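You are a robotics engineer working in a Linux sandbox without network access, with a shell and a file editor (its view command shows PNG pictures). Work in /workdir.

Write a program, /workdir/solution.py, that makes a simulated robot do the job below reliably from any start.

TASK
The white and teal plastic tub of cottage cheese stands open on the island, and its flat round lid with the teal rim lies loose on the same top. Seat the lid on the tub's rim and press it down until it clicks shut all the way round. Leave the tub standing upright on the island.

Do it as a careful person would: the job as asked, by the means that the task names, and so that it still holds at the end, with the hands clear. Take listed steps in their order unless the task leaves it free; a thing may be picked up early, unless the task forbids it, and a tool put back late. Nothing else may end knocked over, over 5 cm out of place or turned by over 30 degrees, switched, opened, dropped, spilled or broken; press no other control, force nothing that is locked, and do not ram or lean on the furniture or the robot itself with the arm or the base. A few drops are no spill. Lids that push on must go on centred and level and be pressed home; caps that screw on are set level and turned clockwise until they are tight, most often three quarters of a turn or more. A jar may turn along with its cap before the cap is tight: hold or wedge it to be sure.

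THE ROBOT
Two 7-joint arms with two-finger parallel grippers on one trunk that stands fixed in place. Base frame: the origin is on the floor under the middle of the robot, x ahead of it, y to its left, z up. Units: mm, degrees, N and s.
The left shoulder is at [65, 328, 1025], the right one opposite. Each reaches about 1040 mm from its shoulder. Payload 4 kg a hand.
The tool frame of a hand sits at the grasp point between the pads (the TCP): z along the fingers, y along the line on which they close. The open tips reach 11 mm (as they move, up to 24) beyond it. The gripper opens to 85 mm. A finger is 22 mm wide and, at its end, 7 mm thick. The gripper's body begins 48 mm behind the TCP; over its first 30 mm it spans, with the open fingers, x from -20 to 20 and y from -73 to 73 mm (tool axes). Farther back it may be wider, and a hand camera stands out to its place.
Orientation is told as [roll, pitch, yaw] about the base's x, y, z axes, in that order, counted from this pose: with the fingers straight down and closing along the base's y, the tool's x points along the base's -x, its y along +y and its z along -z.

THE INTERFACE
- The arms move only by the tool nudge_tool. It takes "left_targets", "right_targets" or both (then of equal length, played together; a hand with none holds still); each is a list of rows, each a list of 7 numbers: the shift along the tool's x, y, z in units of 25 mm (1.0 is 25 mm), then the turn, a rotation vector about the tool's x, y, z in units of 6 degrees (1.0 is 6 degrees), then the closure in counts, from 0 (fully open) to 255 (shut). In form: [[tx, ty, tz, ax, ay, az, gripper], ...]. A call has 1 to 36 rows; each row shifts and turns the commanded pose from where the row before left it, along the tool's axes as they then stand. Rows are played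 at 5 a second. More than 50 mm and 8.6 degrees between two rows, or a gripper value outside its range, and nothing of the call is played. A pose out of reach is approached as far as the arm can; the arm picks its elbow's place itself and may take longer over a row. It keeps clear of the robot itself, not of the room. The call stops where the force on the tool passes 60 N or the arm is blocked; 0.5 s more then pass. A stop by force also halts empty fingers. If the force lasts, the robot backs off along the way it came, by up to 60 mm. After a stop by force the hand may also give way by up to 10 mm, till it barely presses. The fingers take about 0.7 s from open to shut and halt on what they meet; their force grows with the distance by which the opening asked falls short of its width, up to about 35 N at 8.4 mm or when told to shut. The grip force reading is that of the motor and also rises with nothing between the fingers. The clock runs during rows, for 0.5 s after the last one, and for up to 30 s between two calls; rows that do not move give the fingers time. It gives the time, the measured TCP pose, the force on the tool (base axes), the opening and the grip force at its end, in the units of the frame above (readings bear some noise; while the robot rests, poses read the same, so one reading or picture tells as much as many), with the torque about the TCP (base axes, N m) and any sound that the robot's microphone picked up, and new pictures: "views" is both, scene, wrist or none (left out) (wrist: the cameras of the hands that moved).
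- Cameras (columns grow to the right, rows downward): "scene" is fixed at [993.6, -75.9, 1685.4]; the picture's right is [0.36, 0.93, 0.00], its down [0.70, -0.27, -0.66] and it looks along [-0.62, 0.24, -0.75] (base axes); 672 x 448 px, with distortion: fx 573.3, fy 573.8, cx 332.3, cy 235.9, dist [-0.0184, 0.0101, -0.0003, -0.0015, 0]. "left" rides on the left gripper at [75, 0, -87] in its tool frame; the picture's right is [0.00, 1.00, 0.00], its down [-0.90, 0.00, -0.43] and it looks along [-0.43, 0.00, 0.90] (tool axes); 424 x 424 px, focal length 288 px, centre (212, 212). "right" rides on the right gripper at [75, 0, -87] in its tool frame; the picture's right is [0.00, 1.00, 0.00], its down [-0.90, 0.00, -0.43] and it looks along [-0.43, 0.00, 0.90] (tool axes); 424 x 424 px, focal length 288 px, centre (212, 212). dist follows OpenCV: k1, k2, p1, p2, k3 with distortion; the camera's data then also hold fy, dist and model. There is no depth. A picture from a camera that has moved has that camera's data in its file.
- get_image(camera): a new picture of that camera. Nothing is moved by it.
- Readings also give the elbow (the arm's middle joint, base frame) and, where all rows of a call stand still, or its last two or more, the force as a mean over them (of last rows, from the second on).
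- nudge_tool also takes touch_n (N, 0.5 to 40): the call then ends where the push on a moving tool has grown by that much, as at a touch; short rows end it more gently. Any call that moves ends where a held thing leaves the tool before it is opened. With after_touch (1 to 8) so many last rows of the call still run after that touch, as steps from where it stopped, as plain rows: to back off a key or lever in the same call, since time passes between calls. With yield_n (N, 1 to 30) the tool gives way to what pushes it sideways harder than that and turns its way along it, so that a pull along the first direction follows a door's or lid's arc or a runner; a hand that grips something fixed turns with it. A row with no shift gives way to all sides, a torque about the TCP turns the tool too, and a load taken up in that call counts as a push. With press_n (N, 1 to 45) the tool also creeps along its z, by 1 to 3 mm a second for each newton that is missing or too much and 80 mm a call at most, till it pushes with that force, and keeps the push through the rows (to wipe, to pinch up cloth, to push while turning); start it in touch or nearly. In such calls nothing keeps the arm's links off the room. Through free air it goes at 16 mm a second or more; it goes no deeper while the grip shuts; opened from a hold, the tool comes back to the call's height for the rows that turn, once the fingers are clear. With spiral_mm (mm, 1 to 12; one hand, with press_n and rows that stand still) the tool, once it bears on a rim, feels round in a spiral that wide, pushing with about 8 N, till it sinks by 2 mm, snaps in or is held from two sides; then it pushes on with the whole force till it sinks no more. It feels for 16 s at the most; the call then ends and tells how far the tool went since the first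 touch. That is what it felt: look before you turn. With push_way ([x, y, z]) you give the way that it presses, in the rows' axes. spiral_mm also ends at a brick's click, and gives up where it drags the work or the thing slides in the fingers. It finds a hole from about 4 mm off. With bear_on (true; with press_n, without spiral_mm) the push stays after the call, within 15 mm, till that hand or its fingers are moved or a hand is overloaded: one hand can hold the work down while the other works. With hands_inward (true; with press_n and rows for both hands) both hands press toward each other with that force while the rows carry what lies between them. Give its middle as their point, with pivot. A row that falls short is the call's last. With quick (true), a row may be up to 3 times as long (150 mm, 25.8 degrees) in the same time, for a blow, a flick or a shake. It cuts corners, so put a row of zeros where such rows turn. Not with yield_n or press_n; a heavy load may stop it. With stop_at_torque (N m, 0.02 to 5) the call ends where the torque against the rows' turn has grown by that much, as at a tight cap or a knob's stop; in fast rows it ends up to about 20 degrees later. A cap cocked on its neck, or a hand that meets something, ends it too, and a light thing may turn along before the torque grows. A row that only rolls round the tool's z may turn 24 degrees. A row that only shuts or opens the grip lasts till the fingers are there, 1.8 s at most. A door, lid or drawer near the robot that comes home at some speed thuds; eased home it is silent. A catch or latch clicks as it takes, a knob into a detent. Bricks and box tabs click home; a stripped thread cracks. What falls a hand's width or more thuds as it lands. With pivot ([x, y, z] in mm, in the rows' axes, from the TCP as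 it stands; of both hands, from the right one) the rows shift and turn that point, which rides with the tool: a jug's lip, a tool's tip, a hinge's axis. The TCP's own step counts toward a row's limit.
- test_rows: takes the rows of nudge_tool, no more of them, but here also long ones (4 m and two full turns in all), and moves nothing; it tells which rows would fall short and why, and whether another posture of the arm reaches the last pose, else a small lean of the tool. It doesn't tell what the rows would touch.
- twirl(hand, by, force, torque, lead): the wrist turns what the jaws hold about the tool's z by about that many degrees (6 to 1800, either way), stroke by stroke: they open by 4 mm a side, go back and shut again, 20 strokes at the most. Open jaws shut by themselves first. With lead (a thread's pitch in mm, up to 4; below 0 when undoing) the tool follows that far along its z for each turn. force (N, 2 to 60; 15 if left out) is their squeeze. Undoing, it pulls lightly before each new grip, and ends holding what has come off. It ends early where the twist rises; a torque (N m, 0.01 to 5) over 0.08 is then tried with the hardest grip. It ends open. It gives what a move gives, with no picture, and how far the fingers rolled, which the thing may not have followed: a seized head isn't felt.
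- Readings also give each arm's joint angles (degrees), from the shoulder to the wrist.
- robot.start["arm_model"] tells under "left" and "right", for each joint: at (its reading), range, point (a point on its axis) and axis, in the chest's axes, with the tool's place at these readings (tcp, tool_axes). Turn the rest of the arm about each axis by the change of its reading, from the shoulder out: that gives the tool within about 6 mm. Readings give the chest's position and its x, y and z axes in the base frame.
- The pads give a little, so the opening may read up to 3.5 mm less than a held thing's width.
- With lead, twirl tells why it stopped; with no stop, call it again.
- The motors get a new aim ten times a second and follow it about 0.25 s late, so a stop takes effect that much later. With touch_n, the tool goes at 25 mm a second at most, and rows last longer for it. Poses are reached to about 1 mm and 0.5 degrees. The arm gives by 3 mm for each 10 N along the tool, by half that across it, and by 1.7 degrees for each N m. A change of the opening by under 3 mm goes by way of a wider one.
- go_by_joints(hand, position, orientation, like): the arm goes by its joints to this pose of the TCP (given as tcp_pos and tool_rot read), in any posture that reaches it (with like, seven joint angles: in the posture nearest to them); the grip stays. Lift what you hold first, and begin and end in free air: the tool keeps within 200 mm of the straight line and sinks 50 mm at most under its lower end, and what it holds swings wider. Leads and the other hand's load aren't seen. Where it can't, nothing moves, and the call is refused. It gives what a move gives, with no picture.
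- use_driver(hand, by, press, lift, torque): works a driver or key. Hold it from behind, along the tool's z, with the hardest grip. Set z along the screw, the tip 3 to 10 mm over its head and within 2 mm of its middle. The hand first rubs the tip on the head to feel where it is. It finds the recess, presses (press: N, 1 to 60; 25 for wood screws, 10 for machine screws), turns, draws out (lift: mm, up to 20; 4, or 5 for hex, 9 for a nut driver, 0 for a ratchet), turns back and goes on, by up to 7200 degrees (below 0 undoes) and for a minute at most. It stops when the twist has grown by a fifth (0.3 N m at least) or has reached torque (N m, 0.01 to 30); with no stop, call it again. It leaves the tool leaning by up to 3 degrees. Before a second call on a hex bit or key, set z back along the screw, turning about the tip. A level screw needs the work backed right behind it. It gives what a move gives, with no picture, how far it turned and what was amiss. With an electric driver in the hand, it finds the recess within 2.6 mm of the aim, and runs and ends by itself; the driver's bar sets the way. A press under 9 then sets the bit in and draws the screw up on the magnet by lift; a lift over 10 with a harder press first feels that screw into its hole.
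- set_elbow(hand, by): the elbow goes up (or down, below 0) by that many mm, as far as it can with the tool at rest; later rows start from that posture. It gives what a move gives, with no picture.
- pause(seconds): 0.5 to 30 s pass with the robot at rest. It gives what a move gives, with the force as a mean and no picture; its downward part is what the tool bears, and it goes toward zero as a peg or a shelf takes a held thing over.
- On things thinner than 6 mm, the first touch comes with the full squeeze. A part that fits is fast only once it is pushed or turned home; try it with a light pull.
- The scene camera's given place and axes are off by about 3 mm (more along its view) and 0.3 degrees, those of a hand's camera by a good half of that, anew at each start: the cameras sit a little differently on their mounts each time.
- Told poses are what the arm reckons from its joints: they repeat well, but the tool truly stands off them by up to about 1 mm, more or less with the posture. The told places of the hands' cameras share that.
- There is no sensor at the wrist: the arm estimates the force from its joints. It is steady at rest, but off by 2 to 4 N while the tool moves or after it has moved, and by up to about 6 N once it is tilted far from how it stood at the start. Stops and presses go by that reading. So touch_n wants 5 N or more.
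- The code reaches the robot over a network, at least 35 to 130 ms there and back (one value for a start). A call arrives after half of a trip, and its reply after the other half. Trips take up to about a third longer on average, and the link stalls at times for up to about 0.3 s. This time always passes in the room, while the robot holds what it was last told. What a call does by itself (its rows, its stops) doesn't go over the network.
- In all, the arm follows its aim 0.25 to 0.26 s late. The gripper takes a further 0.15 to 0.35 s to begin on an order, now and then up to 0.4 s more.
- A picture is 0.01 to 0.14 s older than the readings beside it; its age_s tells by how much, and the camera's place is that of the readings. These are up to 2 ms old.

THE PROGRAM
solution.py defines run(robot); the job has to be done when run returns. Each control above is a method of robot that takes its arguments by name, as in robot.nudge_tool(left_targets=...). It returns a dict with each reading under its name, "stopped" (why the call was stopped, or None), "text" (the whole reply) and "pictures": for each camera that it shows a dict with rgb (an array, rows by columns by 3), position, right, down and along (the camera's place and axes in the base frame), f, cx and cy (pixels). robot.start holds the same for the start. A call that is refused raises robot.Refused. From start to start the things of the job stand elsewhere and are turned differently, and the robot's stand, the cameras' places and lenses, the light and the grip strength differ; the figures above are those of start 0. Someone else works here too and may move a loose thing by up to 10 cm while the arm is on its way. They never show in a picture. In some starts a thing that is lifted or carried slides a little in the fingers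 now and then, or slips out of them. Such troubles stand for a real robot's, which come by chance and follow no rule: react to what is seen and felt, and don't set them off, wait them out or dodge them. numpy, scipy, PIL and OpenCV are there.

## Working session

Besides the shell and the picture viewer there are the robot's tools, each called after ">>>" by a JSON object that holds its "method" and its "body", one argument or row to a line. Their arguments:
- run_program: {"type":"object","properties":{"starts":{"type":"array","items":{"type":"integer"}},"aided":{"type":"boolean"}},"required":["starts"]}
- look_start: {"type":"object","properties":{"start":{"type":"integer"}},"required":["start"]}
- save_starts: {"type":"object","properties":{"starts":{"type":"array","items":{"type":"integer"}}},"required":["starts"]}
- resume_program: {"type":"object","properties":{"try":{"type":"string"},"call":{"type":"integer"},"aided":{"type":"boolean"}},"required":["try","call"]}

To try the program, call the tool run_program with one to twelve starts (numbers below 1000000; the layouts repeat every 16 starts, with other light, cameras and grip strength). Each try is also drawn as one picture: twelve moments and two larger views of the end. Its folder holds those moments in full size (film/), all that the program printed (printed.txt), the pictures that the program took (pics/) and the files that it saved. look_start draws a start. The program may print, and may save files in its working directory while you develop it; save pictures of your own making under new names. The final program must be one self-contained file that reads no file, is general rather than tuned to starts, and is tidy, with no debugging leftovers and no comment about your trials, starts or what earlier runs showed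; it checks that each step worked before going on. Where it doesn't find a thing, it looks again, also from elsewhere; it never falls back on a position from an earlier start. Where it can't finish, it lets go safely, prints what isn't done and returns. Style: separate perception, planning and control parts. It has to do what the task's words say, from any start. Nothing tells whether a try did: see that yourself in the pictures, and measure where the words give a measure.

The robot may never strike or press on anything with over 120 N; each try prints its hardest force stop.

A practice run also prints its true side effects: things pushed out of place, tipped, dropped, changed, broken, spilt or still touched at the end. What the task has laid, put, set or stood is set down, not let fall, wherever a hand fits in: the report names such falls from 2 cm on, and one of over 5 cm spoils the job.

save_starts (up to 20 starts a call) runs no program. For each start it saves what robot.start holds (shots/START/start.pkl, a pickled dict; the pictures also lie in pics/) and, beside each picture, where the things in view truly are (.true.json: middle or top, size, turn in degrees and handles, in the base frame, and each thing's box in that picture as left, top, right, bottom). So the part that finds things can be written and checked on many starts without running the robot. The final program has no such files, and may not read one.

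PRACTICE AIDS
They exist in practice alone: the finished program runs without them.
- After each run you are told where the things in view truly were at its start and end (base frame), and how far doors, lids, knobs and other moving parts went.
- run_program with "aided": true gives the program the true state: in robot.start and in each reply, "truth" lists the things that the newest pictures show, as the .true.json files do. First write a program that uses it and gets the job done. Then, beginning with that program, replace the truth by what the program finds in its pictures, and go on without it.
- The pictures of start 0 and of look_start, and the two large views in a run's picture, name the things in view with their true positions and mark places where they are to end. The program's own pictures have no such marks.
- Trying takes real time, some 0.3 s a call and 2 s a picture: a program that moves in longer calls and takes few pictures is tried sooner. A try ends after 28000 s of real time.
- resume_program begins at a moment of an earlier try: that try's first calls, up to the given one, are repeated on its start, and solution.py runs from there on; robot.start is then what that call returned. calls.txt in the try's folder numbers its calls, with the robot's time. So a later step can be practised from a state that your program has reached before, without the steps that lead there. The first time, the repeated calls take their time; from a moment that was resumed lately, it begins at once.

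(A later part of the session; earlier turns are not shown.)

```bash
cd /workdir && wc -l solution.py && cat solution.py | head -520
```

```text
1399 solution.py
"""Put the loose lid on the cottage cheese tub and press it shut.

The lid is wider than the gripper. One hand draws it partly over an edge of
the island, pinches it there, hooks it over the tub's rim and slides out. The
other hand watches from above, nudges the lid to the middle, presses it until
it clicks, and then presses it all the way round.

Units: mm, degrees, N. Poses are (position, axes) in the base frame.
"""
from collections import namedtuple
from contextlib import suppress
from itertools import chain

import cv2
import numpy as np
from scipy.spatial.transform import Rotation

# The things.
LID_RADIUS = 49.0
LID_HEIGHT = 9.5
SKIRT_RADIUS = 46.8     # inside the lid's skirt
LABEL_RADIUS = 33.8
LABEL_DEPTH = 1.0       # the label lies this much below the lid's top
LID_RISE = 4.5          # a loose lid on the tub stands this much above the rim
TUB_RADIUS = 45.0
TUB_FOOT_RADIUS = 35.0
TUB_HEIGHT = 109.3

# The hands, in tool axes.
CAMERA_PLACE = np.array([75.0, 0.0, -87.0])
CAMERA_LEAN = 25.4
FULL_GAP = 85.0
TIP_REACH = 24.0
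FINGER_HALF_WIDTH = 11.0
FINGER_THICKNESS = 7.0
PINCH_DEPTH = 17.0      # how far the fingertips reach in over the lid
LIMB_RADIUS = 65.0      # the links and the gripper lie within this of the arm's middle line

UP = np.array([0.0, 0.0, 1.0])


class Setback(Exception):
    """A step did not work out."""


def direction(heading):
    """Level unit vector at this angle from the base's x."""
    angle = np.radians(heading)
    return np.stack([np.cos(angle), np.sin(angle), np.zeros_like(angle)], axis=-1)


def heading_of(vector):
    return np.degrees(np.arctan2(vector[1], vector[0]))


def level(vector):
    return vector * np.array([1.0, 1.0, 0.0])


def at_height(point, height):
    return np.array([point[0], point[1], height])


def length(vector):
    return np.linalg.norm(vector, axis=-1)


# ----------------------------------------------------------------------------
# Perception
# ----------------------------------------------------------------------------

Circle = namedtuple("Circle", "centre radius share")
Lid = namedtuple("Lid", "top face_up")
Edge = namedtuple("Edge", "inward offset first last")


class View:
    """One picture with its camera, and the colour maps made from it."""

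    def __init__(self, picture, tool=None, gap=FULL_GAP):
        self.origin = np.array(picture["position"], float)
        self.axes = np.array([picture[k] for k in ("right", "down", "along")], float)
        self.matrix = np.array([[picture["f"], 0, picture["cx"]],
                                [0, picture.get("fy", picture["f"]), picture["cy"]],
                                [0, 0, 1]], float)
        self.distortion = np.array(picture.get("dist", np.zeros(5)), float)
        rgb = np.asarray(picture["rgb"], np.float32)
        self.free = np.ones(rgb.shape[:2], np.float32)
        if tool is not None:
            self._mask_fingers(tool, gap)

        soft = cv2.GaussianBlur(rgb, (0, 0), 1.5)
        high, low = soft.max(axis=2), soft.min(axis=2)
        plain = (high - low < 0.3 * high) & (high > 40) & (self.free > 0)
        grey = np.median(soft[plain], axis=0) if plain.sum() > 500 else np.full(3, 100.0)
        balanced = cv2.GaussianBlur(rgb, (0, 0), 0.7) / grey.astype(np.float32)
        red, green, blue = cv2.split(balanced)
        self.red = red
        self.light = (red + green + blue) / 3
        self.teal = (np.minimum(green, blue) - red) / (self.light + 0.2)
        self.brown = (red - np.minimum(green, blue)) / (self.light + 0.1)

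    def _mask_fingers(self, tool, gap):
        position, axes = tool
        half = gap / 2
        tip = (13, half - 2, half + 12, TIP_REACH + 2 - 13 * (gap / FULL_GAP) ** 2)
        pad = (14, half - 2, half + 20, tip[3] - 42)
        knuckle = (21, half - 2, half + 36, tip[3] - 44)
        palm = (22, min(half, 10) - 2, 75, -64)
        for pair in ((tip, pad), (knuckle, palm), (palm, (40, -2, 40, -66))):
            for side in (-1, 1):
                corners = np.array([[sign * x, side * y, z] for x, inner, outer, z in pair
                                    for sign in (-1, 1) for y in (inner, outer)])
                pixels = self.project(position + corners @ axes.T)
                cv2.fillConvexPoly(self.free, cv2.convexHull(pixels.astype(np.int32)), 0)

    def mask_arm(self, joints):
        """Count what lies behind the arm through these points as hidden."""
        points = np.linspace(joints[:-1], joints[1:], 16).reshape(-1, 3)
        depths = (points - self.origin) @ self.axes[2]
        for pixel, depth in zip(self.project(points), depths):
            if depth > LIMB_RADIUS:
                cv2.circle(self.free, pixel.astype(int).tolist(),
                           int(self.matrix[0, 0] * LIMB_RADIUS / depth), 0, cv2.FILLED)

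    def project(self, points):
        local = (points - self.origin) @ self.axes.T
        depth = np.maximum(local[..., 2], 1.0)
        x, y = np.clip(local[..., 0] / depth, -4, 4), np.clip(local[..., 1] / depth, -4, 4)
        k1, k2, p1, p2, k3 = self.distortion
        r2 = np.minimum(x * x + y * y, 1.0)
        gain = 1 + r2 * (k1 + r2 * (k2 + r2 * k3))
        bent = np.stack([x * gain + 2 * p1 * x * y + p2 * (r2 + 2 * x * x),
                         y * gain + 2 * p2 * x * y + p1 * (r2 + 2 * y * y)], axis=-1)
        pixels = bent * self.matrix.diagonal()[:2] + self.matrix[:2, 2] - 0.5
        return np.where(local[..., 2:] > 1.0, pixels, -1000.0)

    def rays(self, pixels):
        flat = cv2.undistortPoints(pixels.reshape(-1, 1, 2) + 0.5, self.matrix, self.distortion)
        return np.column_stack([flat[:, 0], np.ones(len(flat))]) @ self.axes

    def sample(self, image, points):
        """Values of a map at a 2-D array of points; NaN where they are hidden."""
        pixels = self.project(points).astype(np.float32)
        values = cv2.remap(image, pixels, None, cv2.INTER_LINEAR)
        seen = cv2.remap(self.free, pixels, None, cv2.INTER_LINEAR) > 0.99
        return np.where(seen, values, np.nan)

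    def slide_to_height(self, point, height):
        """The point on the same line of sight at another height."""
        ray = point - self.origin
        return self.origin + ray * (height - self.origin[2]) / ray[2]

    def true_place(self, circle, radius):
        """Where a circle of known radius has to be to look like this one."""
        return self.origin + (circle.centre - self.origin) * radius / circle.radius


def ring_of(normal, count=72):
    """Unit vectors all round a normal."""
    first = np.cross([0.0, 1.0, 0.0], normal)
    first /= length(first)
    angles = np.linspace(0, 2 * np.pi, count, endpoint=False)
    return np.outer(np.cos(angles), first) + np.outer(np.sin(angles), np.cross(normal, first))


def fit_circle(view, image, centre, radius, reach, least_step, normal=UP, spokes=None):
    """Fit the circle, within reach of a guess, across which the map falls outward.

    The result's share tells how much of the whole round lies on it.
    """
    full = ring_of(normal)
    spokes = full if spokes is None else spokes
    pixel = length(centre - view.origin) / view.matrix[0, 0]
    tolerance = max(0.5, 0.7 * pixel)
    random = np.random.default_rng(0)
    share = 0.0
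    for span in (max(reach, 4 * pixel), 4 * pixel):
        radii = radius + np.arange(-span, span, pixel / 4)
        profiles = view.sample(image, centre + spokes[:, None] * radii[:, None])
        falls = np.nan_to_num(profiles[:, :-8] - profiles[:, 8:])
        peak = falls.max(axis=1)
        found = peak > least_step
        if found.sum() < 12:
            return None
        near = np.abs(np.arange(falls.shape[1]) - falls.argmax(axis=1)[:, None]) <= 6
        weights = (np.maximum(falls - peak[:, None] / 2, 0) * near)[found]
        offsets = spokes[found] * (weights @ radii[4:-4] / weights.sum(axis=1))[:, None]

        # |p - c| = r is linear in c and in r^2 - |c|^2.
        plane = full[[0, len(full) // 4]]
        points = offsets @ plane.T
        design = np.column_stack([2 * points, np.ones(len(points))])
        squares = (points ** 2).sum(axis=1)
        picks = random.integers(len(points), size=(150, 3))
        trials = (np.linalg.pinv(design[picks]) @ squares[picks][..., None])[..., 0]
        sizes = np.sqrt(np.abs(trials[:, 2] + (trials[:, :2] ** 2).sum(axis=1)))
        misses = np.abs(length(points - trials[:, None, :2]) - sizes[:, None])
        misses[np.abs(sizes - radius) > span] = np.inf
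        on = misses[np.minimum(misses, tolerance).sum(axis=1).argmin()] < tolerance
        for _ in range(2):
            if on.sum() < 12:
                return None
            best = np.linalg.lstsq(design[on], squares[on], rcond=None)[0]
            radius = np.sqrt(best[2] + best[:2] @ best[:2])
            on = np.abs(length(points - best[:2]) - radius) < tolerance
        centre = centre + best[:2] @ plane
        share = on.sum() / len(full)
    return Circle(centre, radius, share)


def share_above(view, image, centre, radius, threshold, normal=UP):
    """How much of the visible part of a ring exceeds a threshold."""
    values = view.sample(image, (centre + radius * ring_of(normal))[None])
    return (values > threshold).sum() / max(np.isfinite(values).sum(), 1)


def fit_label(view, guess, reach, normal=UP):
    """The white label inside the lid's teal ring, in the plane through the guess."""
    label = fit_circle(view, view.red, guess, LABEL_RADIUS, reach, 0.15, normal)
    if label is None or label.share < 0.4:
        return None
    inside, outside = (share_above(view, view.teal, label.centre, k * label.radius, 0.15, normal)
                       for k in (0.8, 1.2))
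    return label if inside < 0.3 and outside > 0.7 else None


def find_lid(view):
    """The lid, lying level anywhere in this view, placed by its apparent size."""
    teal = ((view.teal > 0.25) & (view.free > 0)).astype(np.uint8)
    teal = cv2.morphologyEx(teal, cv2.MORPH_OPEN, np.ones((2, 2)))
    outlines = cv2.findContours(teal, cv2.RETR_EXTERNAL, cv2.CHAIN_APPROX_NONE)[0]
    for outline in sorted(outlines, key=len, reverse=True)[:8]:
        rays = view.rays(outline.astype(float))
        if len(outline) < 50 or rays[:, 2].max() > -0.3:
            continue
        middle, size = cv2.minEnclosingCircle((rays[:, :2] / -rays[:, 2:]).astype(np.float32))
        guess = view.origin + np.array([*middle, -1.0]) * LID_RADIUS / size
        label = fit_label(view, guess, 11.0)
        if label is not None:
            return Lid(view.true_place(label, LABEL_RADIUS) + UP * LABEL_DEPTH, True)
        rim = fit_circle(view, view.teal, guess, LID_RADIUS, 6.0, 0.15)
        if rim is not None and rim.share > 0.55 and all(
                share_above(view, view.teal, rim.centre, r, 0.2) > 0.9 for r in (10, 25, 40)):
            return Lid(view.true_place(rim, LID_RADIUS), False)
    return None


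def lid_lies_at(view, middle):
    """Whether the lid's teal ring shows there in a slanting view, within the camera's error."""
    tops = (middle + (LID_HEIGHT / 2 + offset) * UP for offset in range(-6, 7, 2))
    return any(share_above(view, view.teal, top, LID_RADIUS - 7, 0.15) > 0.6 for top in tops)


def pinched_lid(tool, droop):
    """The middle and the normal of a lid pinched at its edge, which droops by an angle."""
    position, axes = tool
    ahead, top = axes[:, 2], axes[:, 1] * np.sign(axes[2, 1])
    hinge = position + (TIP_REACH - PINCH_DEPTH + 2) * ahead - LID_HEIGHT / 2 * top
    cos, sin = np.cos(np.radians(droop)), np.sin(np.radians(droop))
    normal = cos * top + sin * ahead
    return hinge + (LID_RADIUS - 2) * (cos * ahead - sin * top) + LID_HEIGHT / 2 * normal, normal


def fit_droop(view, tool):
    """How far the pinched lid droops, by its outline in the same hand's view, or None."""
    # The underside need not look teal, so the space within the skirt is bridged.
    teal = np.clip(view.teal / 0.11, 0, 2) * view.free
    within = cv2.morphologyEx((teal > 1.9).astype(np.uint8), cv2.MORPH_CLOSE, np.ones((1, 31)))
    evidence = (np.maximum(teal, 2 * within) - 1) * view.free
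    best, best_score = None, 1000.0
    for droop in range(-24, 50):
        middle, normal = pinched_lid(tool, droop)
        ring = middle + LID_RADIUS * ring_of(normal, 36)
        for offset in range(-6, 7):
            rims = [ring + offset * UP + side * LID_HEIGHT / 2 * normal for side in (-1, 1)]
            hull = cv2.convexHull(np.rint(view.project(np.vstack(rims))).astype(np.int32))
            inside = cv2.fillConvexPoly(np.zeros(evidence.shape, np.uint8), hull, 1)
            score = evidence[inside > 0].sum()
            if score > best_score:
                best, best_score = droop, score
    return best


def tub_candidates(views, table, count=3):
    """Likely places of the tub's rim, best first, by its bright outline on the dark top."""
    xs, ys = np.meshgrid(np.arange(150, 1100, 8.0), np.arange(-700, 700, 8.0))
    places = np.column_stack([xs.ravel(), ys.ravel(), np.full(xs.size, table + TUB_HEIGHT)])
    spokes = ring_of(UP, 20)
    total = np.zeros(len(places))
    for view in views:
        shrink = 1 - TUB_HEIGHT / max(view.origin[2] - table, 1.0)
        if shrink < 0.2:
            continue
        white = np.clip((view.light - 1.1) / 0.3, 0, 1) * (view.brown < 0.25)
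        tub_like = cv2.GaussianBlur(np.maximum(white, view.teal > 0.3).astype(np.float32),
                                    (0, 0), 1.5)
        # The foot as it appears in the plane of the rim, and the outline round both.
        to_foot = level(view.origin - places) * (1 - shrink)
        foot_radius = TUB_FOOT_RADIUS * shrink
        on_foot = (to_foot @ spokes.T + foot_radius > TUB_RADIUS)[..., None]
        outline = places[:, None] + np.where(on_foot, to_foot[:, None] + foot_radius * spokes,
                                             TUB_RADIUS * spokes)
        core = places[:, None] + to_foot[:, None] * np.linspace(-0.1, 1, len(spokes))[:, None]
        inside, outside, middle = (view.sample(tub_like, points) for points in
                                   (outline - 6 * spokes, outline + 8 * spokes, core))
        score = np.nan_to_num(inside - outside - 0.25) + 0.5 * np.nan_to_num(middle - 0.7)
        total += score.mean(axis=1)
    found = []
    while len(found) < count and total.max() > 0.15:
        found.append(places[total.argmax()])
        total[length(places - found[-1]) < 70] = 0
    return found


def fit_tub(view, guess, reach=20.0):
    """The middle of the open tub's rim, seen from above, at the guess's height."""
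    rim = Circle(guess, TUB_RADIUS, 0.0)
    for span in (reach, 4.0):
        spokes = ring_of(UP)
        taper = (TUB_RADIUS - TUB_FOOT_RADIUS) / TUB_HEIGHT
        wall_hidden = (spokes - taper * UP) @ (view.origin - rim.centre) < TUB_RADIUS
        rim = fit_circle(view, view.light, rim.centre, TUB_RADIUS, span, 0.12,
                         spokes=spokes[wall_hidden])
        if rim is None:
            return None
    round_enough = rim.share > 0.55 * wall_hidden.mean() and abs(rim.radius - TUB_RADIUS) < 2.0
    white = share_above(view, view.light, rim.centre, TUB_RADIUS - 4, 1.1) > 0.7
    lid_like = any(share_above(view, view.teal, rim.centre, TUB_RADIUS + offset, 0.2) > 0.6
                   for offset in (-4, 5))
    return rim.centre if round_enough and white and not lid_like else None


def tub_emerged(before, after, rim, ahead):
    """Whether, between two views from one place, the tub came out from under the held lid."""
    spokes = ring_of(UP, 36)
    radii = LID_RADIUS + np.arange(7, 31, 4)
    points = rim + spokes[spokes @ ahead > -0.8, None] * radii[:, None]
    was = before.sample(cv2.dilate(before.light, np.ones((3, 3))), points)
    now = after.sample(after.light, points)
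    teal = np.maximum(*(view.sample(view.teal, points) for view in (before, after)))
    return ((now > 1.25) & (now > 1.2 * was) & (teal < 0.15)).sum() > 3


def find_edges(views, table, around, half_size, cell):
    """Straight edges of the island's top in a square round a point that lies on it.

    An edge is the line inward . p = offset; first and last bound the part seen,
    measured along UP x inward.
    """
    steps = np.arange(-half_size, half_size, cell)
    xs, ys = np.meshgrid(around[0] + steps, around[1] + steps)
    grid = np.stack([xs, ys, np.full_like(xs, table)], axis=-1)
    votes, seen = np.zeros(xs.shape), np.zeros(xs.shape)
    for view in views:
        floor = ((view.brown > 0.15) & (view.light < 1.2)) | (view.light < 0.5)
        stone = view.sample(1 - floor.astype(np.float32), grid)
        votes += np.nan_to_num(stone)
        seen += np.isfinite(stone)
    stone = np.where(seen > 0, votes / np.maximum(seen, 1), 0.5)
    top = (cv2.GaussianBlur(stone, (0, 0), 4.0 / cell) > 0.52) & (seen > 0)
    labels = cv2.connectedComponents(top.astype(np.uint8))[1]
    nearby = labels[top & (length(level(grid - around)) < 120)]
    if len(nearby) == 0:
        return []
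    top = labels == np.bincount(nearby).argmax()
    outline = max(cv2.findContours(top.astype(np.uint8), cv2.RETR_EXTERNAL,
                                   cv2.CHAIN_APPROX_NONE)[0], key=len)[:, 0]
    known = cv2.erode((seen > 0).astype(np.uint8), np.ones((7, 7)), borderValue=0) > 0
    border = grid[outline[:, 1], outline[:, 0]][known[outline[:, 1], outline[:, 0]]]

    edges = []
    normals = direction(np.arange(0.0, 180.0, 0.5))
    band = 1.0 + 1.5 * cell
    while len(border) * cell > 70 and len(edges) < 4:
        depths = np.sort(border @ normals.T, axis=0).T
        counts = np.array([np.searchsorted(d, d + band) - np.arange(len(d)) for d in depths])
        row, column = np.unravel_index(counts.argmax(), counts.shape)
        if counts.max() * cell < 70:
            break
        distance = np.abs(border @ normals[row] - depths[row, column] - band / 2)
        points, border = border[distance < band], border[distance > 4 * band]
        middle = points.mean(axis=0)
        inward = np.array([*np.linalg.svd((points - middle)[:, :2], full_matrices=False)[2][1], 0])
        inward *= np.sign(((grid[top] - middle) @ inward).mean())
        if ((grid[top] - middle) @ inward < -25).mean() < 0.06:
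            along = points @ np.cross(UP, inward)
            edges.append(Edge(inward, middle @ inward - cell / 2, along.min(), along.max()))
    return edges


# ----------------------------------------------------------------------------
# Planning
# ----------------------------------------------------------------------------

OVERHANG = 33.0         # how far the lid is drawn out over the island's edge
PINCH_STANDOFF = 40.0   # the pinch begins this far back
SWING_HEIGHT = 240.0    # above the island, for moves by the joints
CARRY_HEIGHT = TUB_HEIGHT + 55.0
ROOMY_REACH = 620.0     # from the shoulder; closer in, a level hand cramps the arm
HOOK_TILT = 11.5        # the lid slopes by this much as it is hooked on
HOOK_LEAD = 3.2         # its far skirt passes the far rim by this much
HOOK_DEPTH = 3.5        # and goes this far below it
LARGEST_DROOP = 36.0    # a lid that hangs lower in the fingers is pinched anew
LAYING_PITCH = 22.0     # keeps the gripper's body off the island as the lid is laid down

Pose = namedtuple("Pose", "position axes")
Pinch = namedtuple("Pinch", "cost edge spot axes")


def axes_from(z_axis, y_hint):
    y_axis = y_hint - z_axis * (y_hint @ z_axis)
    y_axis = y_axis / length(y_axis)
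    return np.column_stack([np.cross(y_axis, z_axis), y_axis, z_axis])


def overhead_axes(heading, lean):
    """Fingers down, leaning toward the heading, with the camera on the far side."""
    ahead, lean = direction(heading), np.radians(lean)
    return axes_from(ahead * np.sin(lean) - UP * np.cos(lean), np.cross(ahead, UP))


def sideways_axes(heading, pitch, y_up):
    """Fingers along the heading, one above the other."""
    pitch = np.radians(pitch)
    return axes_from(direction(heading) * np.cos(pitch) - UP * np.sin(pitch), UP * y_up)


def fingertip_offset(axes):
    """From the TCP to the middle of the lowest edge of the shut, leaning fingertips."""
    return axes @ np.array([-FINGER_HALF_WIDTH * np.sign(axes[2, 0]), 0.0, TIP_REACH])


def by_size(limit, step):
    """0, +step, -step, ... up to the limit."""
    return sorted(np.arange(-limit, limit + step / 2, step), key=lambda v: abs(v - 0.01))


class ArmModel:
    """An arm's geometry, for postures with the elbow on top."""

    def __init__(self, model, chest):
        self.angles = np.array(model["at"])
        self.limits = np.array(model["range"])
        self.points = np.array(model["point"]) + chest
        self.joint_axes = np.array(model["axis"])
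        self.tool = Pose(np.array(model["tcp"]) + chest, np.array(model["tool_axes"]).T)
        self.shoulder = self.points[1]
        self.upper_arm, self.forearm, self.hand = length(
            np.diff([self.points[1], self.points[3], self.points[5], self.tool.position], axis=0))

    def heading_to(self, point):
        return heading_of(point - self.shoulder)

    def reaches(self, pose):
        """Quick test, with margins, of stretch, wrist bend and room by the trunk."""
        wrist = pose.position - self.hand * pose.axes[:, 2]
        span = wrist - self.shoulder
        stretch = length(span)
        if not 285 < stretch < self.upper_arm + self.forearm - 22:
            return False
        if span[0] < 90 or length(level(span)) < 150:
            return False
        along, _, upward = axes_from(span / stretch, UP).T[[2, 0, 1]]
        near = (self.upper_arm ** 2 - self.forearm ** 2 + stretch ** 2) / (2 * stretch)
        elbow = self.shoulder + near * along + np.sqrt(self.upper_arm ** 2 - near ** 2) * upward
        return (wrist - elbow) @ pose.axes[:, 2] > self.forearm * np.cos(np.radians(110))

    def forward(self, angles):
        """The tool's pose, and the joints' points and axes."""
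        turns = Rotation.from_rotvec(self.joint_axes * (angles - self.angles)[:, None],
                                     degrees=True).as_matrix()
        rotation, shift, points, axes = np.eye(3), np.zeros(3), [], []
        for turn, point, axis in zip(turns, self.points, self.joint_axes):
            points.append(rotation @ point + shift)
            axes.append(rotation @ axis)
            shift = shift + rotation @ (point - turn @ point)
            rotation = rotation @ turn
        tool = Pose(rotation @ self.tool.position + shift, rotation @ self.tool.axes)
        return tool, np.array(points), np.array(axes)

    def posture(self, pose):
        """Joint angles with the elbow on top and the wrist bent the plain way, or None."""
        bend = 1 if pose.axes[2, 2] < -0.3 else -1
        for roll in (-80, 80):
            angles = np.array([0, 20, 0, 80, 0, 60 * bend, roll], float)
            for _ in range(80):
                tool, points, axes = self.forward(angles)
                error = np.r_[(pose.position - tool.position) / 300,
                              Rotation.from_matrix(pose.axes @ tool.axes.T).as_rotvec()]
                if np.abs(error).max() < 1e-3:
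                    break
                jacobian = np.vstack([np.cross(axes, tool.position - points).T / 300, axes.T])
                jacobian[:, 2] = 0
                step = np.degrees(jacobian.T @ np.linalg.solve(
                    jacobian @ jacobian.T + 1e-3 * np.eye(6), error))
                angles += step * min(1.0, 20 / np.abs(step).max())
            else:
                continue
            if angles[5] * bend < 0:
                angles[4:] = angles[4] + 180, -angles[5], angles[6] + 180
            angles = (angles + 180) % 360 - 180
            if np.all((angles > self.limits[:, 0] + 2) & (angles < self.limits[:, 1] - 2)):
                return angles
        return None


def plan_look(model, target, distance):
    """A pose whose camera looks at the target from as nearly above as the arm allows."""
    lean = np.radians(CAMERA_LEAN)
    sight = np.array([-np.sin(lean), 0.0, np.cos(lean)])
    for slant in (*range(0, 48, 3), -5, -10, -15, -20):
        axes = overhead_axes(model.heading_to(target), CAMERA_LEAN + slant)
        pose = Pose(target - axes @ (sight * distance + CAMERA_PLACE), axes)
        if model.reaches(pose):
            return pose
    raise Setback("no pose to look from is in reach")


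def plan_parking(model, height):
```

View /workdir/runs/075_start920058/film.png

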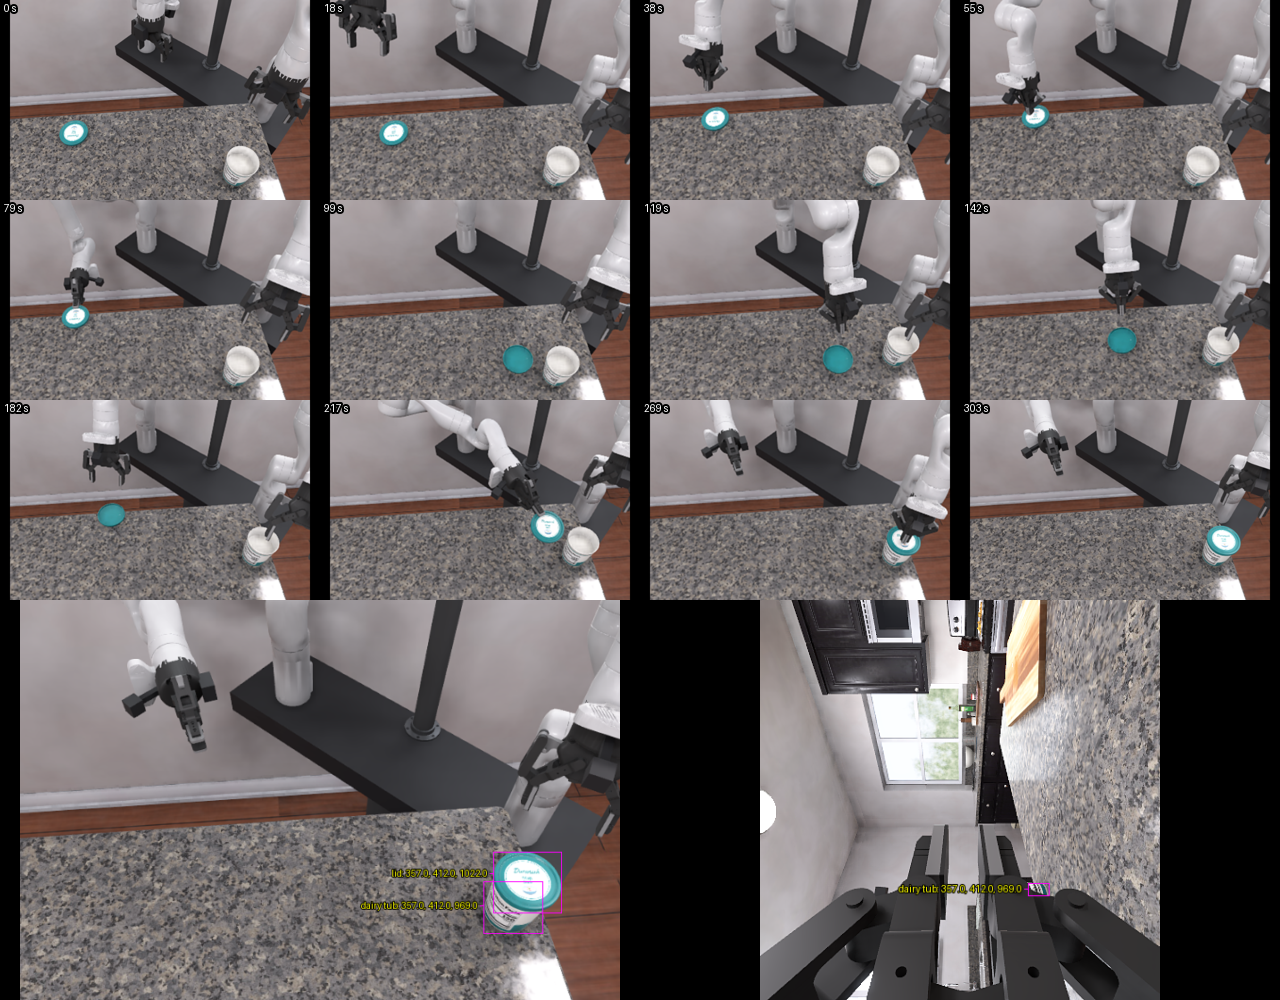

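```bash
cd /workdir && sed -n 520,960p solution.py
```

```text
def plan_parking(model, height):
    """A pose out to the arm's own side, clear of the other arm's work."""
    side = np.sign(model.shoulder[1])
    return Pose(at_height(model.shoulder + [400, 130 * side, 0], height),
                overhead_axes(10 * side, 35))


def clears_tub(pose, rim):
    """Whether the shut gripper and its camera stay off the tub."""
    hull = np.array([[x * half_x + shift, y * half_y, z] for shift, half_x, half_y, z in
                     ((0, 12, 20, 0), (0, 20, 45, -40), (0, 25, 55, -65), (0, 40, 45, -90),
                      (0, 45, 45, -150), (75, 18, 45, -85))
                     for x in (-1, 0, 1) for y in (-1, 0, 1)])
    offsets = pose.position + hull @ pose.axes.T - rim
    return not np.any((length(level(offsets)) < TUB_RADIUS + 12) & (offsets[:, 2] < 8))


def plan_fingertip(model, points, rim=None, most_lean=65):
    """Axes with which the shut fingertips get to all these points, as upright as may be."""
    for lean in (*range(15, most_lean + 1, 5), -15):
        for turn in by_size(80, 20):
            axes = overhead_axes(model.heading_to(points[0]) + turn, lean)
            poses = [Pose(point - fingertip_offset(axes), axes) for point in points]
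            if all(model.reaches(pose) and (rim is None or clears_tub(pose, rim))
                   for pose in poses):
                return axes
    raise Setback("the fingertips cannot get at the lid")


def points_round(middle):
    """Where to press round the lid, close enough in not to tip the tub."""
    return middle + (TUB_FOOT_RADIUS - 11) * direction(np.arange(0.0, 360.0, 90.0))


def nudge_end(axes, rim, way):
    """Where the hand is once the side of its shut fingertips has pushed the lid to the middle."""
    across, sideways = np.abs(way @ axes[:, :2])
    slanted = (FINGER_HALF_WIDTH + LID_HEIGHT / 2 * abs(axes[2, 0])) / axes[2, 2] ** 2
    bulge = slanted * across + FINGER_THICKNESS * sideways
    return rim - (LID_RADIUS + bulge) * way - (TIP_REACH - 11) * axes[:, 2]


def pinch_pose(middle, axes, back=0.0, lift=0.0):
    """The pose that pinches a lid with this middle, or one behind and above it."""
    reach = LID_RADIUS - PINCH_DEPTH + TIP_REACH + back
    return Pose(middle - reach * axes[:, 2] + lift * UP, axes)


def spot_at_edge(edge, near):
    """Where the middle of a lid lies that overhangs the edge, next to a point."""
    return near + edge.inward * (edge.offset + LID_RADIUS - OVERHANG - near @ edge.inward)


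def way_is_free(start, end, rim):
    """Whether a sliding lid passes the tub, or at least leaves it straight away."""
    way, to_tub = level(end - start), level(rim - start)
    nearest = np.clip(to_tub @ way / max(way @ way, 1.0), 0, 1)
    return nearest < 0.01 or length(to_tub - nearest * way) > LID_RADIUS + TUB_RADIUS + 20


def plan_pinch(model, edges, middle, rim):
    """The nearest place on an edge where this arm can pinch the lid, or None.

    Its cost grows with the way there, the wrist's bend, and a tub close to the shoulder.
    """
    cramp = 4 * max(ROOMY_REACH - length(level(rim - model.shoulder)), 0)
    options = []
    for edge in edges:
        along = np.cross(UP, edge.inward)
        for shift in by_size(400, 20):
            spot = spot_at_edge(edge, middle + shift * along)
            if (edge.first + 50 < spot @ along < edge.last - 50 and way_is_free(middle, spot, rim)
                    and all(spot @ other.inward - other.offset > 80
                            for other in edges if other is not edge)):
                options += [(length(spot - middle) + 2 * abs(turn), edge, spot, turn)
                            for turn in by_size(15, 7.5)]
    for cost, edge, spot, turn in sorted(options, key=lambda option: option[0]):
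        choices = []
        for y_up in (1, -1):
            axes = sideways_axes(heading_of(edge.inward) + turn, 0, y_up)
            poses = [pinch_pose(spot, axes, back, lift) for back in (PINCH_STANDOFF, 0)
                     for lift in (SWING_HEIGHT, CARRY_HEIGHT / 2, 0)]
            if all(model.reaches(pose) and clears_tub(pose, rim) for pose in poses):
                angles = model.posture(poses[0])
                if angles is not None:
                    strain = 3 * max(abs(angles[5]) - 85, 0)
                    pinch = Pinch(cost + strain + cramp, edge, spot, axes)
                    choices.append((abs(angles[6]), pinch))
        if choices:
            return min(choices, key=lambda choice: choice[0])[1]
    return None


def plan_lift(model, pinch, rim):
    """Places for the hand that take the lid in from the edge, low, and then up."""
    position, axes = pinch
    middle = pinched_lid(pinch, 0)[0]
    for inward in (100, 70, 40, 20, 0):
        low = position + inward * axes[:, 2] + 70 * UP
        high = low + (CARRY_HEIGHT - 70) * UP
        if inward == 0 or (way_is_free(middle, middle + inward * axes[:, 2], rim) and all(
                model.reaches(Pose(place, axes)) for place in (low, high))):
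            return position + 15 * UP, low, high


def hooked_middle(rim, normal):
    """Where the middle of a sloping lid is when its skirt hooks over the far rim."""
    ahead = direction(heading_of(normal))
    downhill = np.cross(np.cross(UP, ahead), normal)
    far_skirt = rim + (TUB_RADIUS + HOOK_LEAD) * ahead - HOOK_DEPTH * UP
    return far_skirt - SKIRT_RADIUS * downhill + LID_HEIGHT / 2 * normal


def plan_hook(model, rim, y_up, droop):
    """The pose that hooks the held lid on, with room to arrive and to slide out."""
    side = -np.sign(model.shoulder[1])
    pitch = np.clip(HOOK_TILT - droop, -12, 30)
    for turn in sorted(range(-40, 75, 5), key=lambda turn: abs(turn - 1)):
        axes = sideways_axes(model.heading_to(rim) + turn * side, pitch, y_up)
        middle, normal = pinched_lid(Pose(np.zeros(3), axes), droop)
        position = hooked_middle(rim, normal) - middle
        if all(model.reaches(Pose(position - back * axes[:, 2] + lift * UP, axes))
               for back, lift in ((0, 0), (0, 40), (80, 0))):
            return Pose(position, axes)
    raise Setback("the tub is out of the carrying hand's reach")


def plan_approach(model, start, hook, height):
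    """A pose beside the tub, on the way from start if the arm can go that way."""
    ahead = heading_of(hook.axes[:, 2])
    coming = (heading_of(hook.position - start) - ahead + 180) % 360 - 180
    for turn in sorted(range(-120, 121, 10), key=lambda turn: abs(turn - coming)):
        beside = at_height(hook.position - 115 * direction(ahead + turn), height)
        if model.reaches(Pose(beside, hook.axes)):
            return Pose(beside, hook.axes)
    raise Setback("the carrying hand cannot get up to the tub")


def plan_carry(model, start, goal):
    """The poses of a straight way, or of one that arches where the arm has no room."""
    turn = Rotation.from_matrix(goal.axes @ start.axes.T).as_rotvec()
    axes = Rotation.from_rotvec(turn / 2).as_matrix() @ start.axes
    for lift in range(0, 200, 20):
        halfway = Pose((start.position + goal.position) / 2 + lift * UP, axes)
        if model.reaches(halfway):
            return [halfway, goal] if lift else [goal]
    return [goal]


# ----------------------------------------------------------------------------
# Control
# ----------------------------------------------------------------------------

OPEN, AJAR, LOOSE, SHUT = 0, 160, 211, 255
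FINGERS_DOWN = np.diag([-1.0, 1.0, -1.0])
DRAG_FORCE = 13.0       # slides the lid over the island
SEAT_FORCE = 12.0       # slides it into its seat on the rim
PRESS_FORCE = 24.0
HARD_PRESS_FORCE = 38.0
DRAG_SLACK = 7.0        # the fingertips give by this much before the lid follows
LONGEST_STROKE = 130.0
ATTEMPTS = 8


class Link:
    """Calls the robot, and keeps its newest readings and whether a click was heard."""

    def __init__(self, robot):
        self.robot = robot
        self.readings = dict(robot.start)
        self.clicked = False

    def call(self, control, **arguments):
        try:
            reply = getattr(self.robot, control)(**arguments)
        except self.robot.Refused as refusal:
            raise Setback(f"{control} was refused: {refusal}") from refusal
        self.readings.update(reply)
        self.clicked |= any(sound in str(reply.get("heard")) for sound in ("snap", "click"))
        return reply

    def picture(self, camera):
        return self.call("get_image", camera=camera)["pictures"][camera]


class Arm:
    """Moves one arm to poses. Rows count from the commanded pose, kept here as aim."""

    def __init__(self, link, side):
        self.link, self.side = link, side
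        start = link.robot.start
        self.model = ArmModel(start["arm_model"][side], np.array(start["chest position"]))
        self.aim = self.pose
        self.closure = OPEN

    def _reading(self, name):
        return np.array(self.link.readings[f"{self.side}_{name}"], float)

    @property
    def pose(self):
        turn = Rotation.from_euler("xyz", self._reading("tool_rot"), degrees=True)
        return Pose(self._reading("tcp_pos"), turn.as_matrix() @ FINGERS_DOWN)

    @property
    def gap(self):
        return float(self._reading("finger_gap"))

    @property
    def skeleton(self):
        """The shoulder, the elbow, the wrist, the TCP and the camera."""
        tool, points, _ = self.model.forward(self._reading("joint angles"))
        return np.vstack([points[1::2], tool.position, tool.position + tool.axes @ CAMERA_PLACE])

    @property
    def wrist_roll(self):
        """The last joint's angle, as a turn about the tool's z."""
        sense = np.sign(self.model.joint_axes[-1] @ self.model.tool.axes[:, 2])
        return sense * self._reading("joint angles")[-1]

    @property
    def fingertip(self):
        position, axes = self.pose
        return position + fingertip_offset(axes)

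    @property
    def is_sideways(self):
        return abs(self.aim.axes[2, 1]) > 0.5

    @property
    def y_up(self):
        return np.sign(self.aim.axes[2, 1])

    @property
    def holds_lid(self):
        return self.closure == SHUT and abs(self.gap - LID_HEIGHT) < 4.5

    def check_held(self):
        if not self.holds_lid:
            raise Setback("the lid has slipped out of the fingers")

    def view(self):
        return View(self.link.picture(self.side), self.pose, self.gap)

    def _rows(self, goal, step):
        shift = goal.position - self.aim.position
        turn = Rotation.from_matrix(self.aim.axes.T @ goal.axes).as_rotvec(degrees=True)
        count = int(np.ceil(max(length(shift) / step, length(turn) / 6, 1)))
        stages = Rotation.from_rotvec(np.outer(np.arange(count) / count, turn), degrees=True)
        return [[*map(float, (self.aim.axes @ stage).T @ shift / count / 25),
                 *map(float, turn / count / 6), self.closure] for stage in stages.as_matrix()]

    def _still(self, count):
        return [[0.0] * 6 + [self.closure]] * count

    def _play(self, rows, goal, **options):
        """Play rows that lead to the goal. Gives why they ended early, or None."""
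        for first in range(0, len(rows), 36):
            reply = self.link.call("nudge_tool", **{f"{self.side}_targets": rows[first:first + 36]},
                                   **options)
            trouble = reply["stopped"] or next(
                (f"{name}: {reply[name]}" for name in reply if "out of reach" in name), None)
            if trouble:
                self.aim = self.pose
                return trouble
        self.aim = goal
        return None

    def try_move(self, position, axes=None, step=35.0):
        """Go in a straight line, step mm to a row. Gives what hindered it, or None."""
        goal = Pose(position, self.aim.axes if axes is None else axes)
        return self._play(self._rows(goal, step), goal)

    def move(self, position, axes=None, step=35.0):
        trouble = self.try_move(position, axes, step)
        if trouble:
            raise Setback(f"the {self.side} hand did not get there ({trouble})")

    def move_by(self, shift, step=35.0):
        self.move(self.aim.position + shift, step=step)

    def move_exactly(self, position, step):
        """Move, then take out what the readings show to be left."""
        self.move_by(position - self.pose.position, step)
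        for _ in range(3):
            error = position - self.pose.position
            if length(error) < 0.7 or length(error) > 3.5:
                break
            self.move_by(0.8 * error)

    def rise(self, height):
        """Go up, drawing in toward the shoulder where the arm is at its length."""
        position, axes = self.aim
        if position[2] < height - 25:
            inward = -direction(self.model.heading_to(position))
            goals = [Pose(at_height(position, height) + back * inward, axes)
                     for back in range(0, 200, 20)]
            self.try_move(*next((goal for goal in goals if self.model.reaches(goal)), goals[0]))

    def carry(self, goal):
        for pose in plan_carry(self.model, self.aim, goal):
            self.move(*pose, step=25.0)

    def roll_over(self):
        """Half a turn about the fingers, briskly, through the middle of the wrist's range."""
        row = [0.0] * 5 + [float(-np.copysign(180 / 8 / 6, self.wrist_roll)), self.closure]
        trouble = self._play([row] * 8, Pose(self.aim.position, self.aim.axes * [-1, -1, 1]))
        if trouble:
            raise Setback(f"the {self.side} hand did not roll over ({trouble})")

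    def swing(self, goal):
        """Go by the joints into the posture with the elbow on top."""
        angles = self.model.posture(goal)
        if angles is None:
            raise Setback(f"the {self.side} arm has no posture for its next pose")
        told = Rotation.from_matrix(goal.axes @ FINGERS_DOWN).as_euler("xyz", degrees=True)
        reply = self.link.call("go_by_joints", hand=self.side, position=goal.position.tolist(),
                               orientation=told.tolist(), like=angles.tolist())
        self.aim = self.pose
        if reply["stopped"] or length(self.aim.position - goal.position) > 10:
            raise Setback(f"the {self.side} arm did not swing round ({reply['stopped']})")

    def grip(self, closure):
        if closure != self.closure:
            self.closure = closure
            self._play(self._still(6), self.aim)

    def touch_down(self, depth):
        """Lower the hand by depth at the most. Gives whether it met something."""
        goal = Pose(self.aim.position - depth * UP, self.aim.axes)
        trouble = self._play(self._rows(goal, 2.0), goal, touch_n=6)
        self.aim = self.pose
        return "force" in trouble if trouble else self.aim.position[2] > goal.position[2] + 4

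    def bear_down(self, force, shift=None, **options):
        """Push straight down with a force, and keep it through a level shift."""
        options.update(press_n=force, push_way=(self.aim.axes.T @ -UP).tolist())
        if shift is None:
            return self._play(self._still(8), self.aim, **options)
        goal = Pose(self.aim.position + shift, self.aim.axes)
        return self._play(self._rows(goal, min(6.0, length(shift) / 4)), goal, **options)

    def lift_off(self, force, clearance):
        """Rise straight up from a push, whose aim lies below the hand, until clear."""
        height = self.pose.position[2] + clearance
        rise = clearance + 1.1 * force
        for _ in range(4):
            self.try_move(self.aim.position + rise * UP, step=10.0)
            rise = height - self.pose.position[2]
            if rise < clearance / 3:
                self.aim = Pose(at_height(self.aim.position, self.pose.position[2]), self.aim.axes)
                return
        raise Setback(f"the {self.side} hand did not lift off")


class Job:
    """The steps of the job, each checked before the next."""

    def __init__(self, robot):
        self.link = Link(robot)
        self.arms = [Arm(self.link, side) for side in ("right", "left")]
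        self.start_height = min(arm.pose.position[2] for arm in self.arms)
        self.overhead = {arm: False for arm in self.arms}
        self.survey = []        # the wide views of this attempt
        self.table = None       # the height of the island's top
        self.table_felt = False
        self.rim = None         # the middle of the tub's rim
        self.watcher = None     # the hand whose camera placed the rim
        self.picked_at = None   # where the held lid was pinched
        self.hold_retried = False

    # Getting about.

    def other(self, arm):
        return self.arms[arm is self.arms[0]]

    def nearer(self, point):
        return min(self.arms, key=lambda arm: length(point - arm.model.shoulder))

    @property
    def safe_height(self):
        return self.start_height if self.table is None else self.table + SWING_HEIGHT

    def go_overhead(self, arm, goal):
        """Bring a hand to a fingers-down pose in the air above the things."""
        if self.overhead[arm]:
            if self.table is not None and length(level(goal.position - arm.aim.position)) > 100:
                arm.rise(self.table + CARRY_HEIGHT)
            if arm.try_move(*goal) is None:
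                return
        arm.rise(self.safe_height)
        if goal.position[2] >= self.safe_height:
            arm.swing(goal)
        else:
            arm.swing(plan_parking(arm.model, self.safe_height + 60))
            arm.move(*goal)
        self.overhead[arm] = True

    def park(self, arm):
        goal = plan_parking(arm.model, self.safe_height + 60)
        if length(goal.position - arm.aim.position) > 40:
            self.go_overhead(arm, goal)

    def look(self, arm, target, distance):
        self.go_overhead(arm, plan_look(arm.model, target, distance))
        arm.grip(OPEN)
        return arm.view()

    def scene_view(self):
        return View(self.link.picture("scene"))

    def search_views(self, arms):
        """Views of the space before the robot, from one place after another."""
        for arm in arms:
            if len(arms) > 1:
                self.park(self.other(arm))
            for turn, reach in ((30, 650), (0, 750), (55, 800), (60, 500), (-20, 550)):
                shoulder = arm.model.shoulder
                target = shoulder + reach * direction(-turn * np.sign(shoulder[1]))
                try:
                    yield self.look(arm, at_height(target, self.safe_height - SWING_HEIGHT), 450)
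                except Setback:
                    continue

    # Finding things.

    def lid_in(self, view):
        """The lid in a view, if it is at the height of the island or of the tub's rim."""
        lid = find_lid(view)
        if lid is None or self.table is None:
            return lid
        top = min((self.table + LID_HEIGHT, self.table + TUB_HEIGHT + LID_RISE),
                  key=lambda height: abs(height - lid.top[2]))
        if abs(top - lid.top[2]) > 15 + 0.1 * (view.origin[2] - top):
            return None
        return Lid(view.slide_to_height(lid.top, top), lid.face_up)

    def is_on_tub(self, lid):
        return lid.top[2] > self.table + TUB_HEIGHT / 2

    def locate_lid(self):
        """Find the lid, and confirm it from above."""
```

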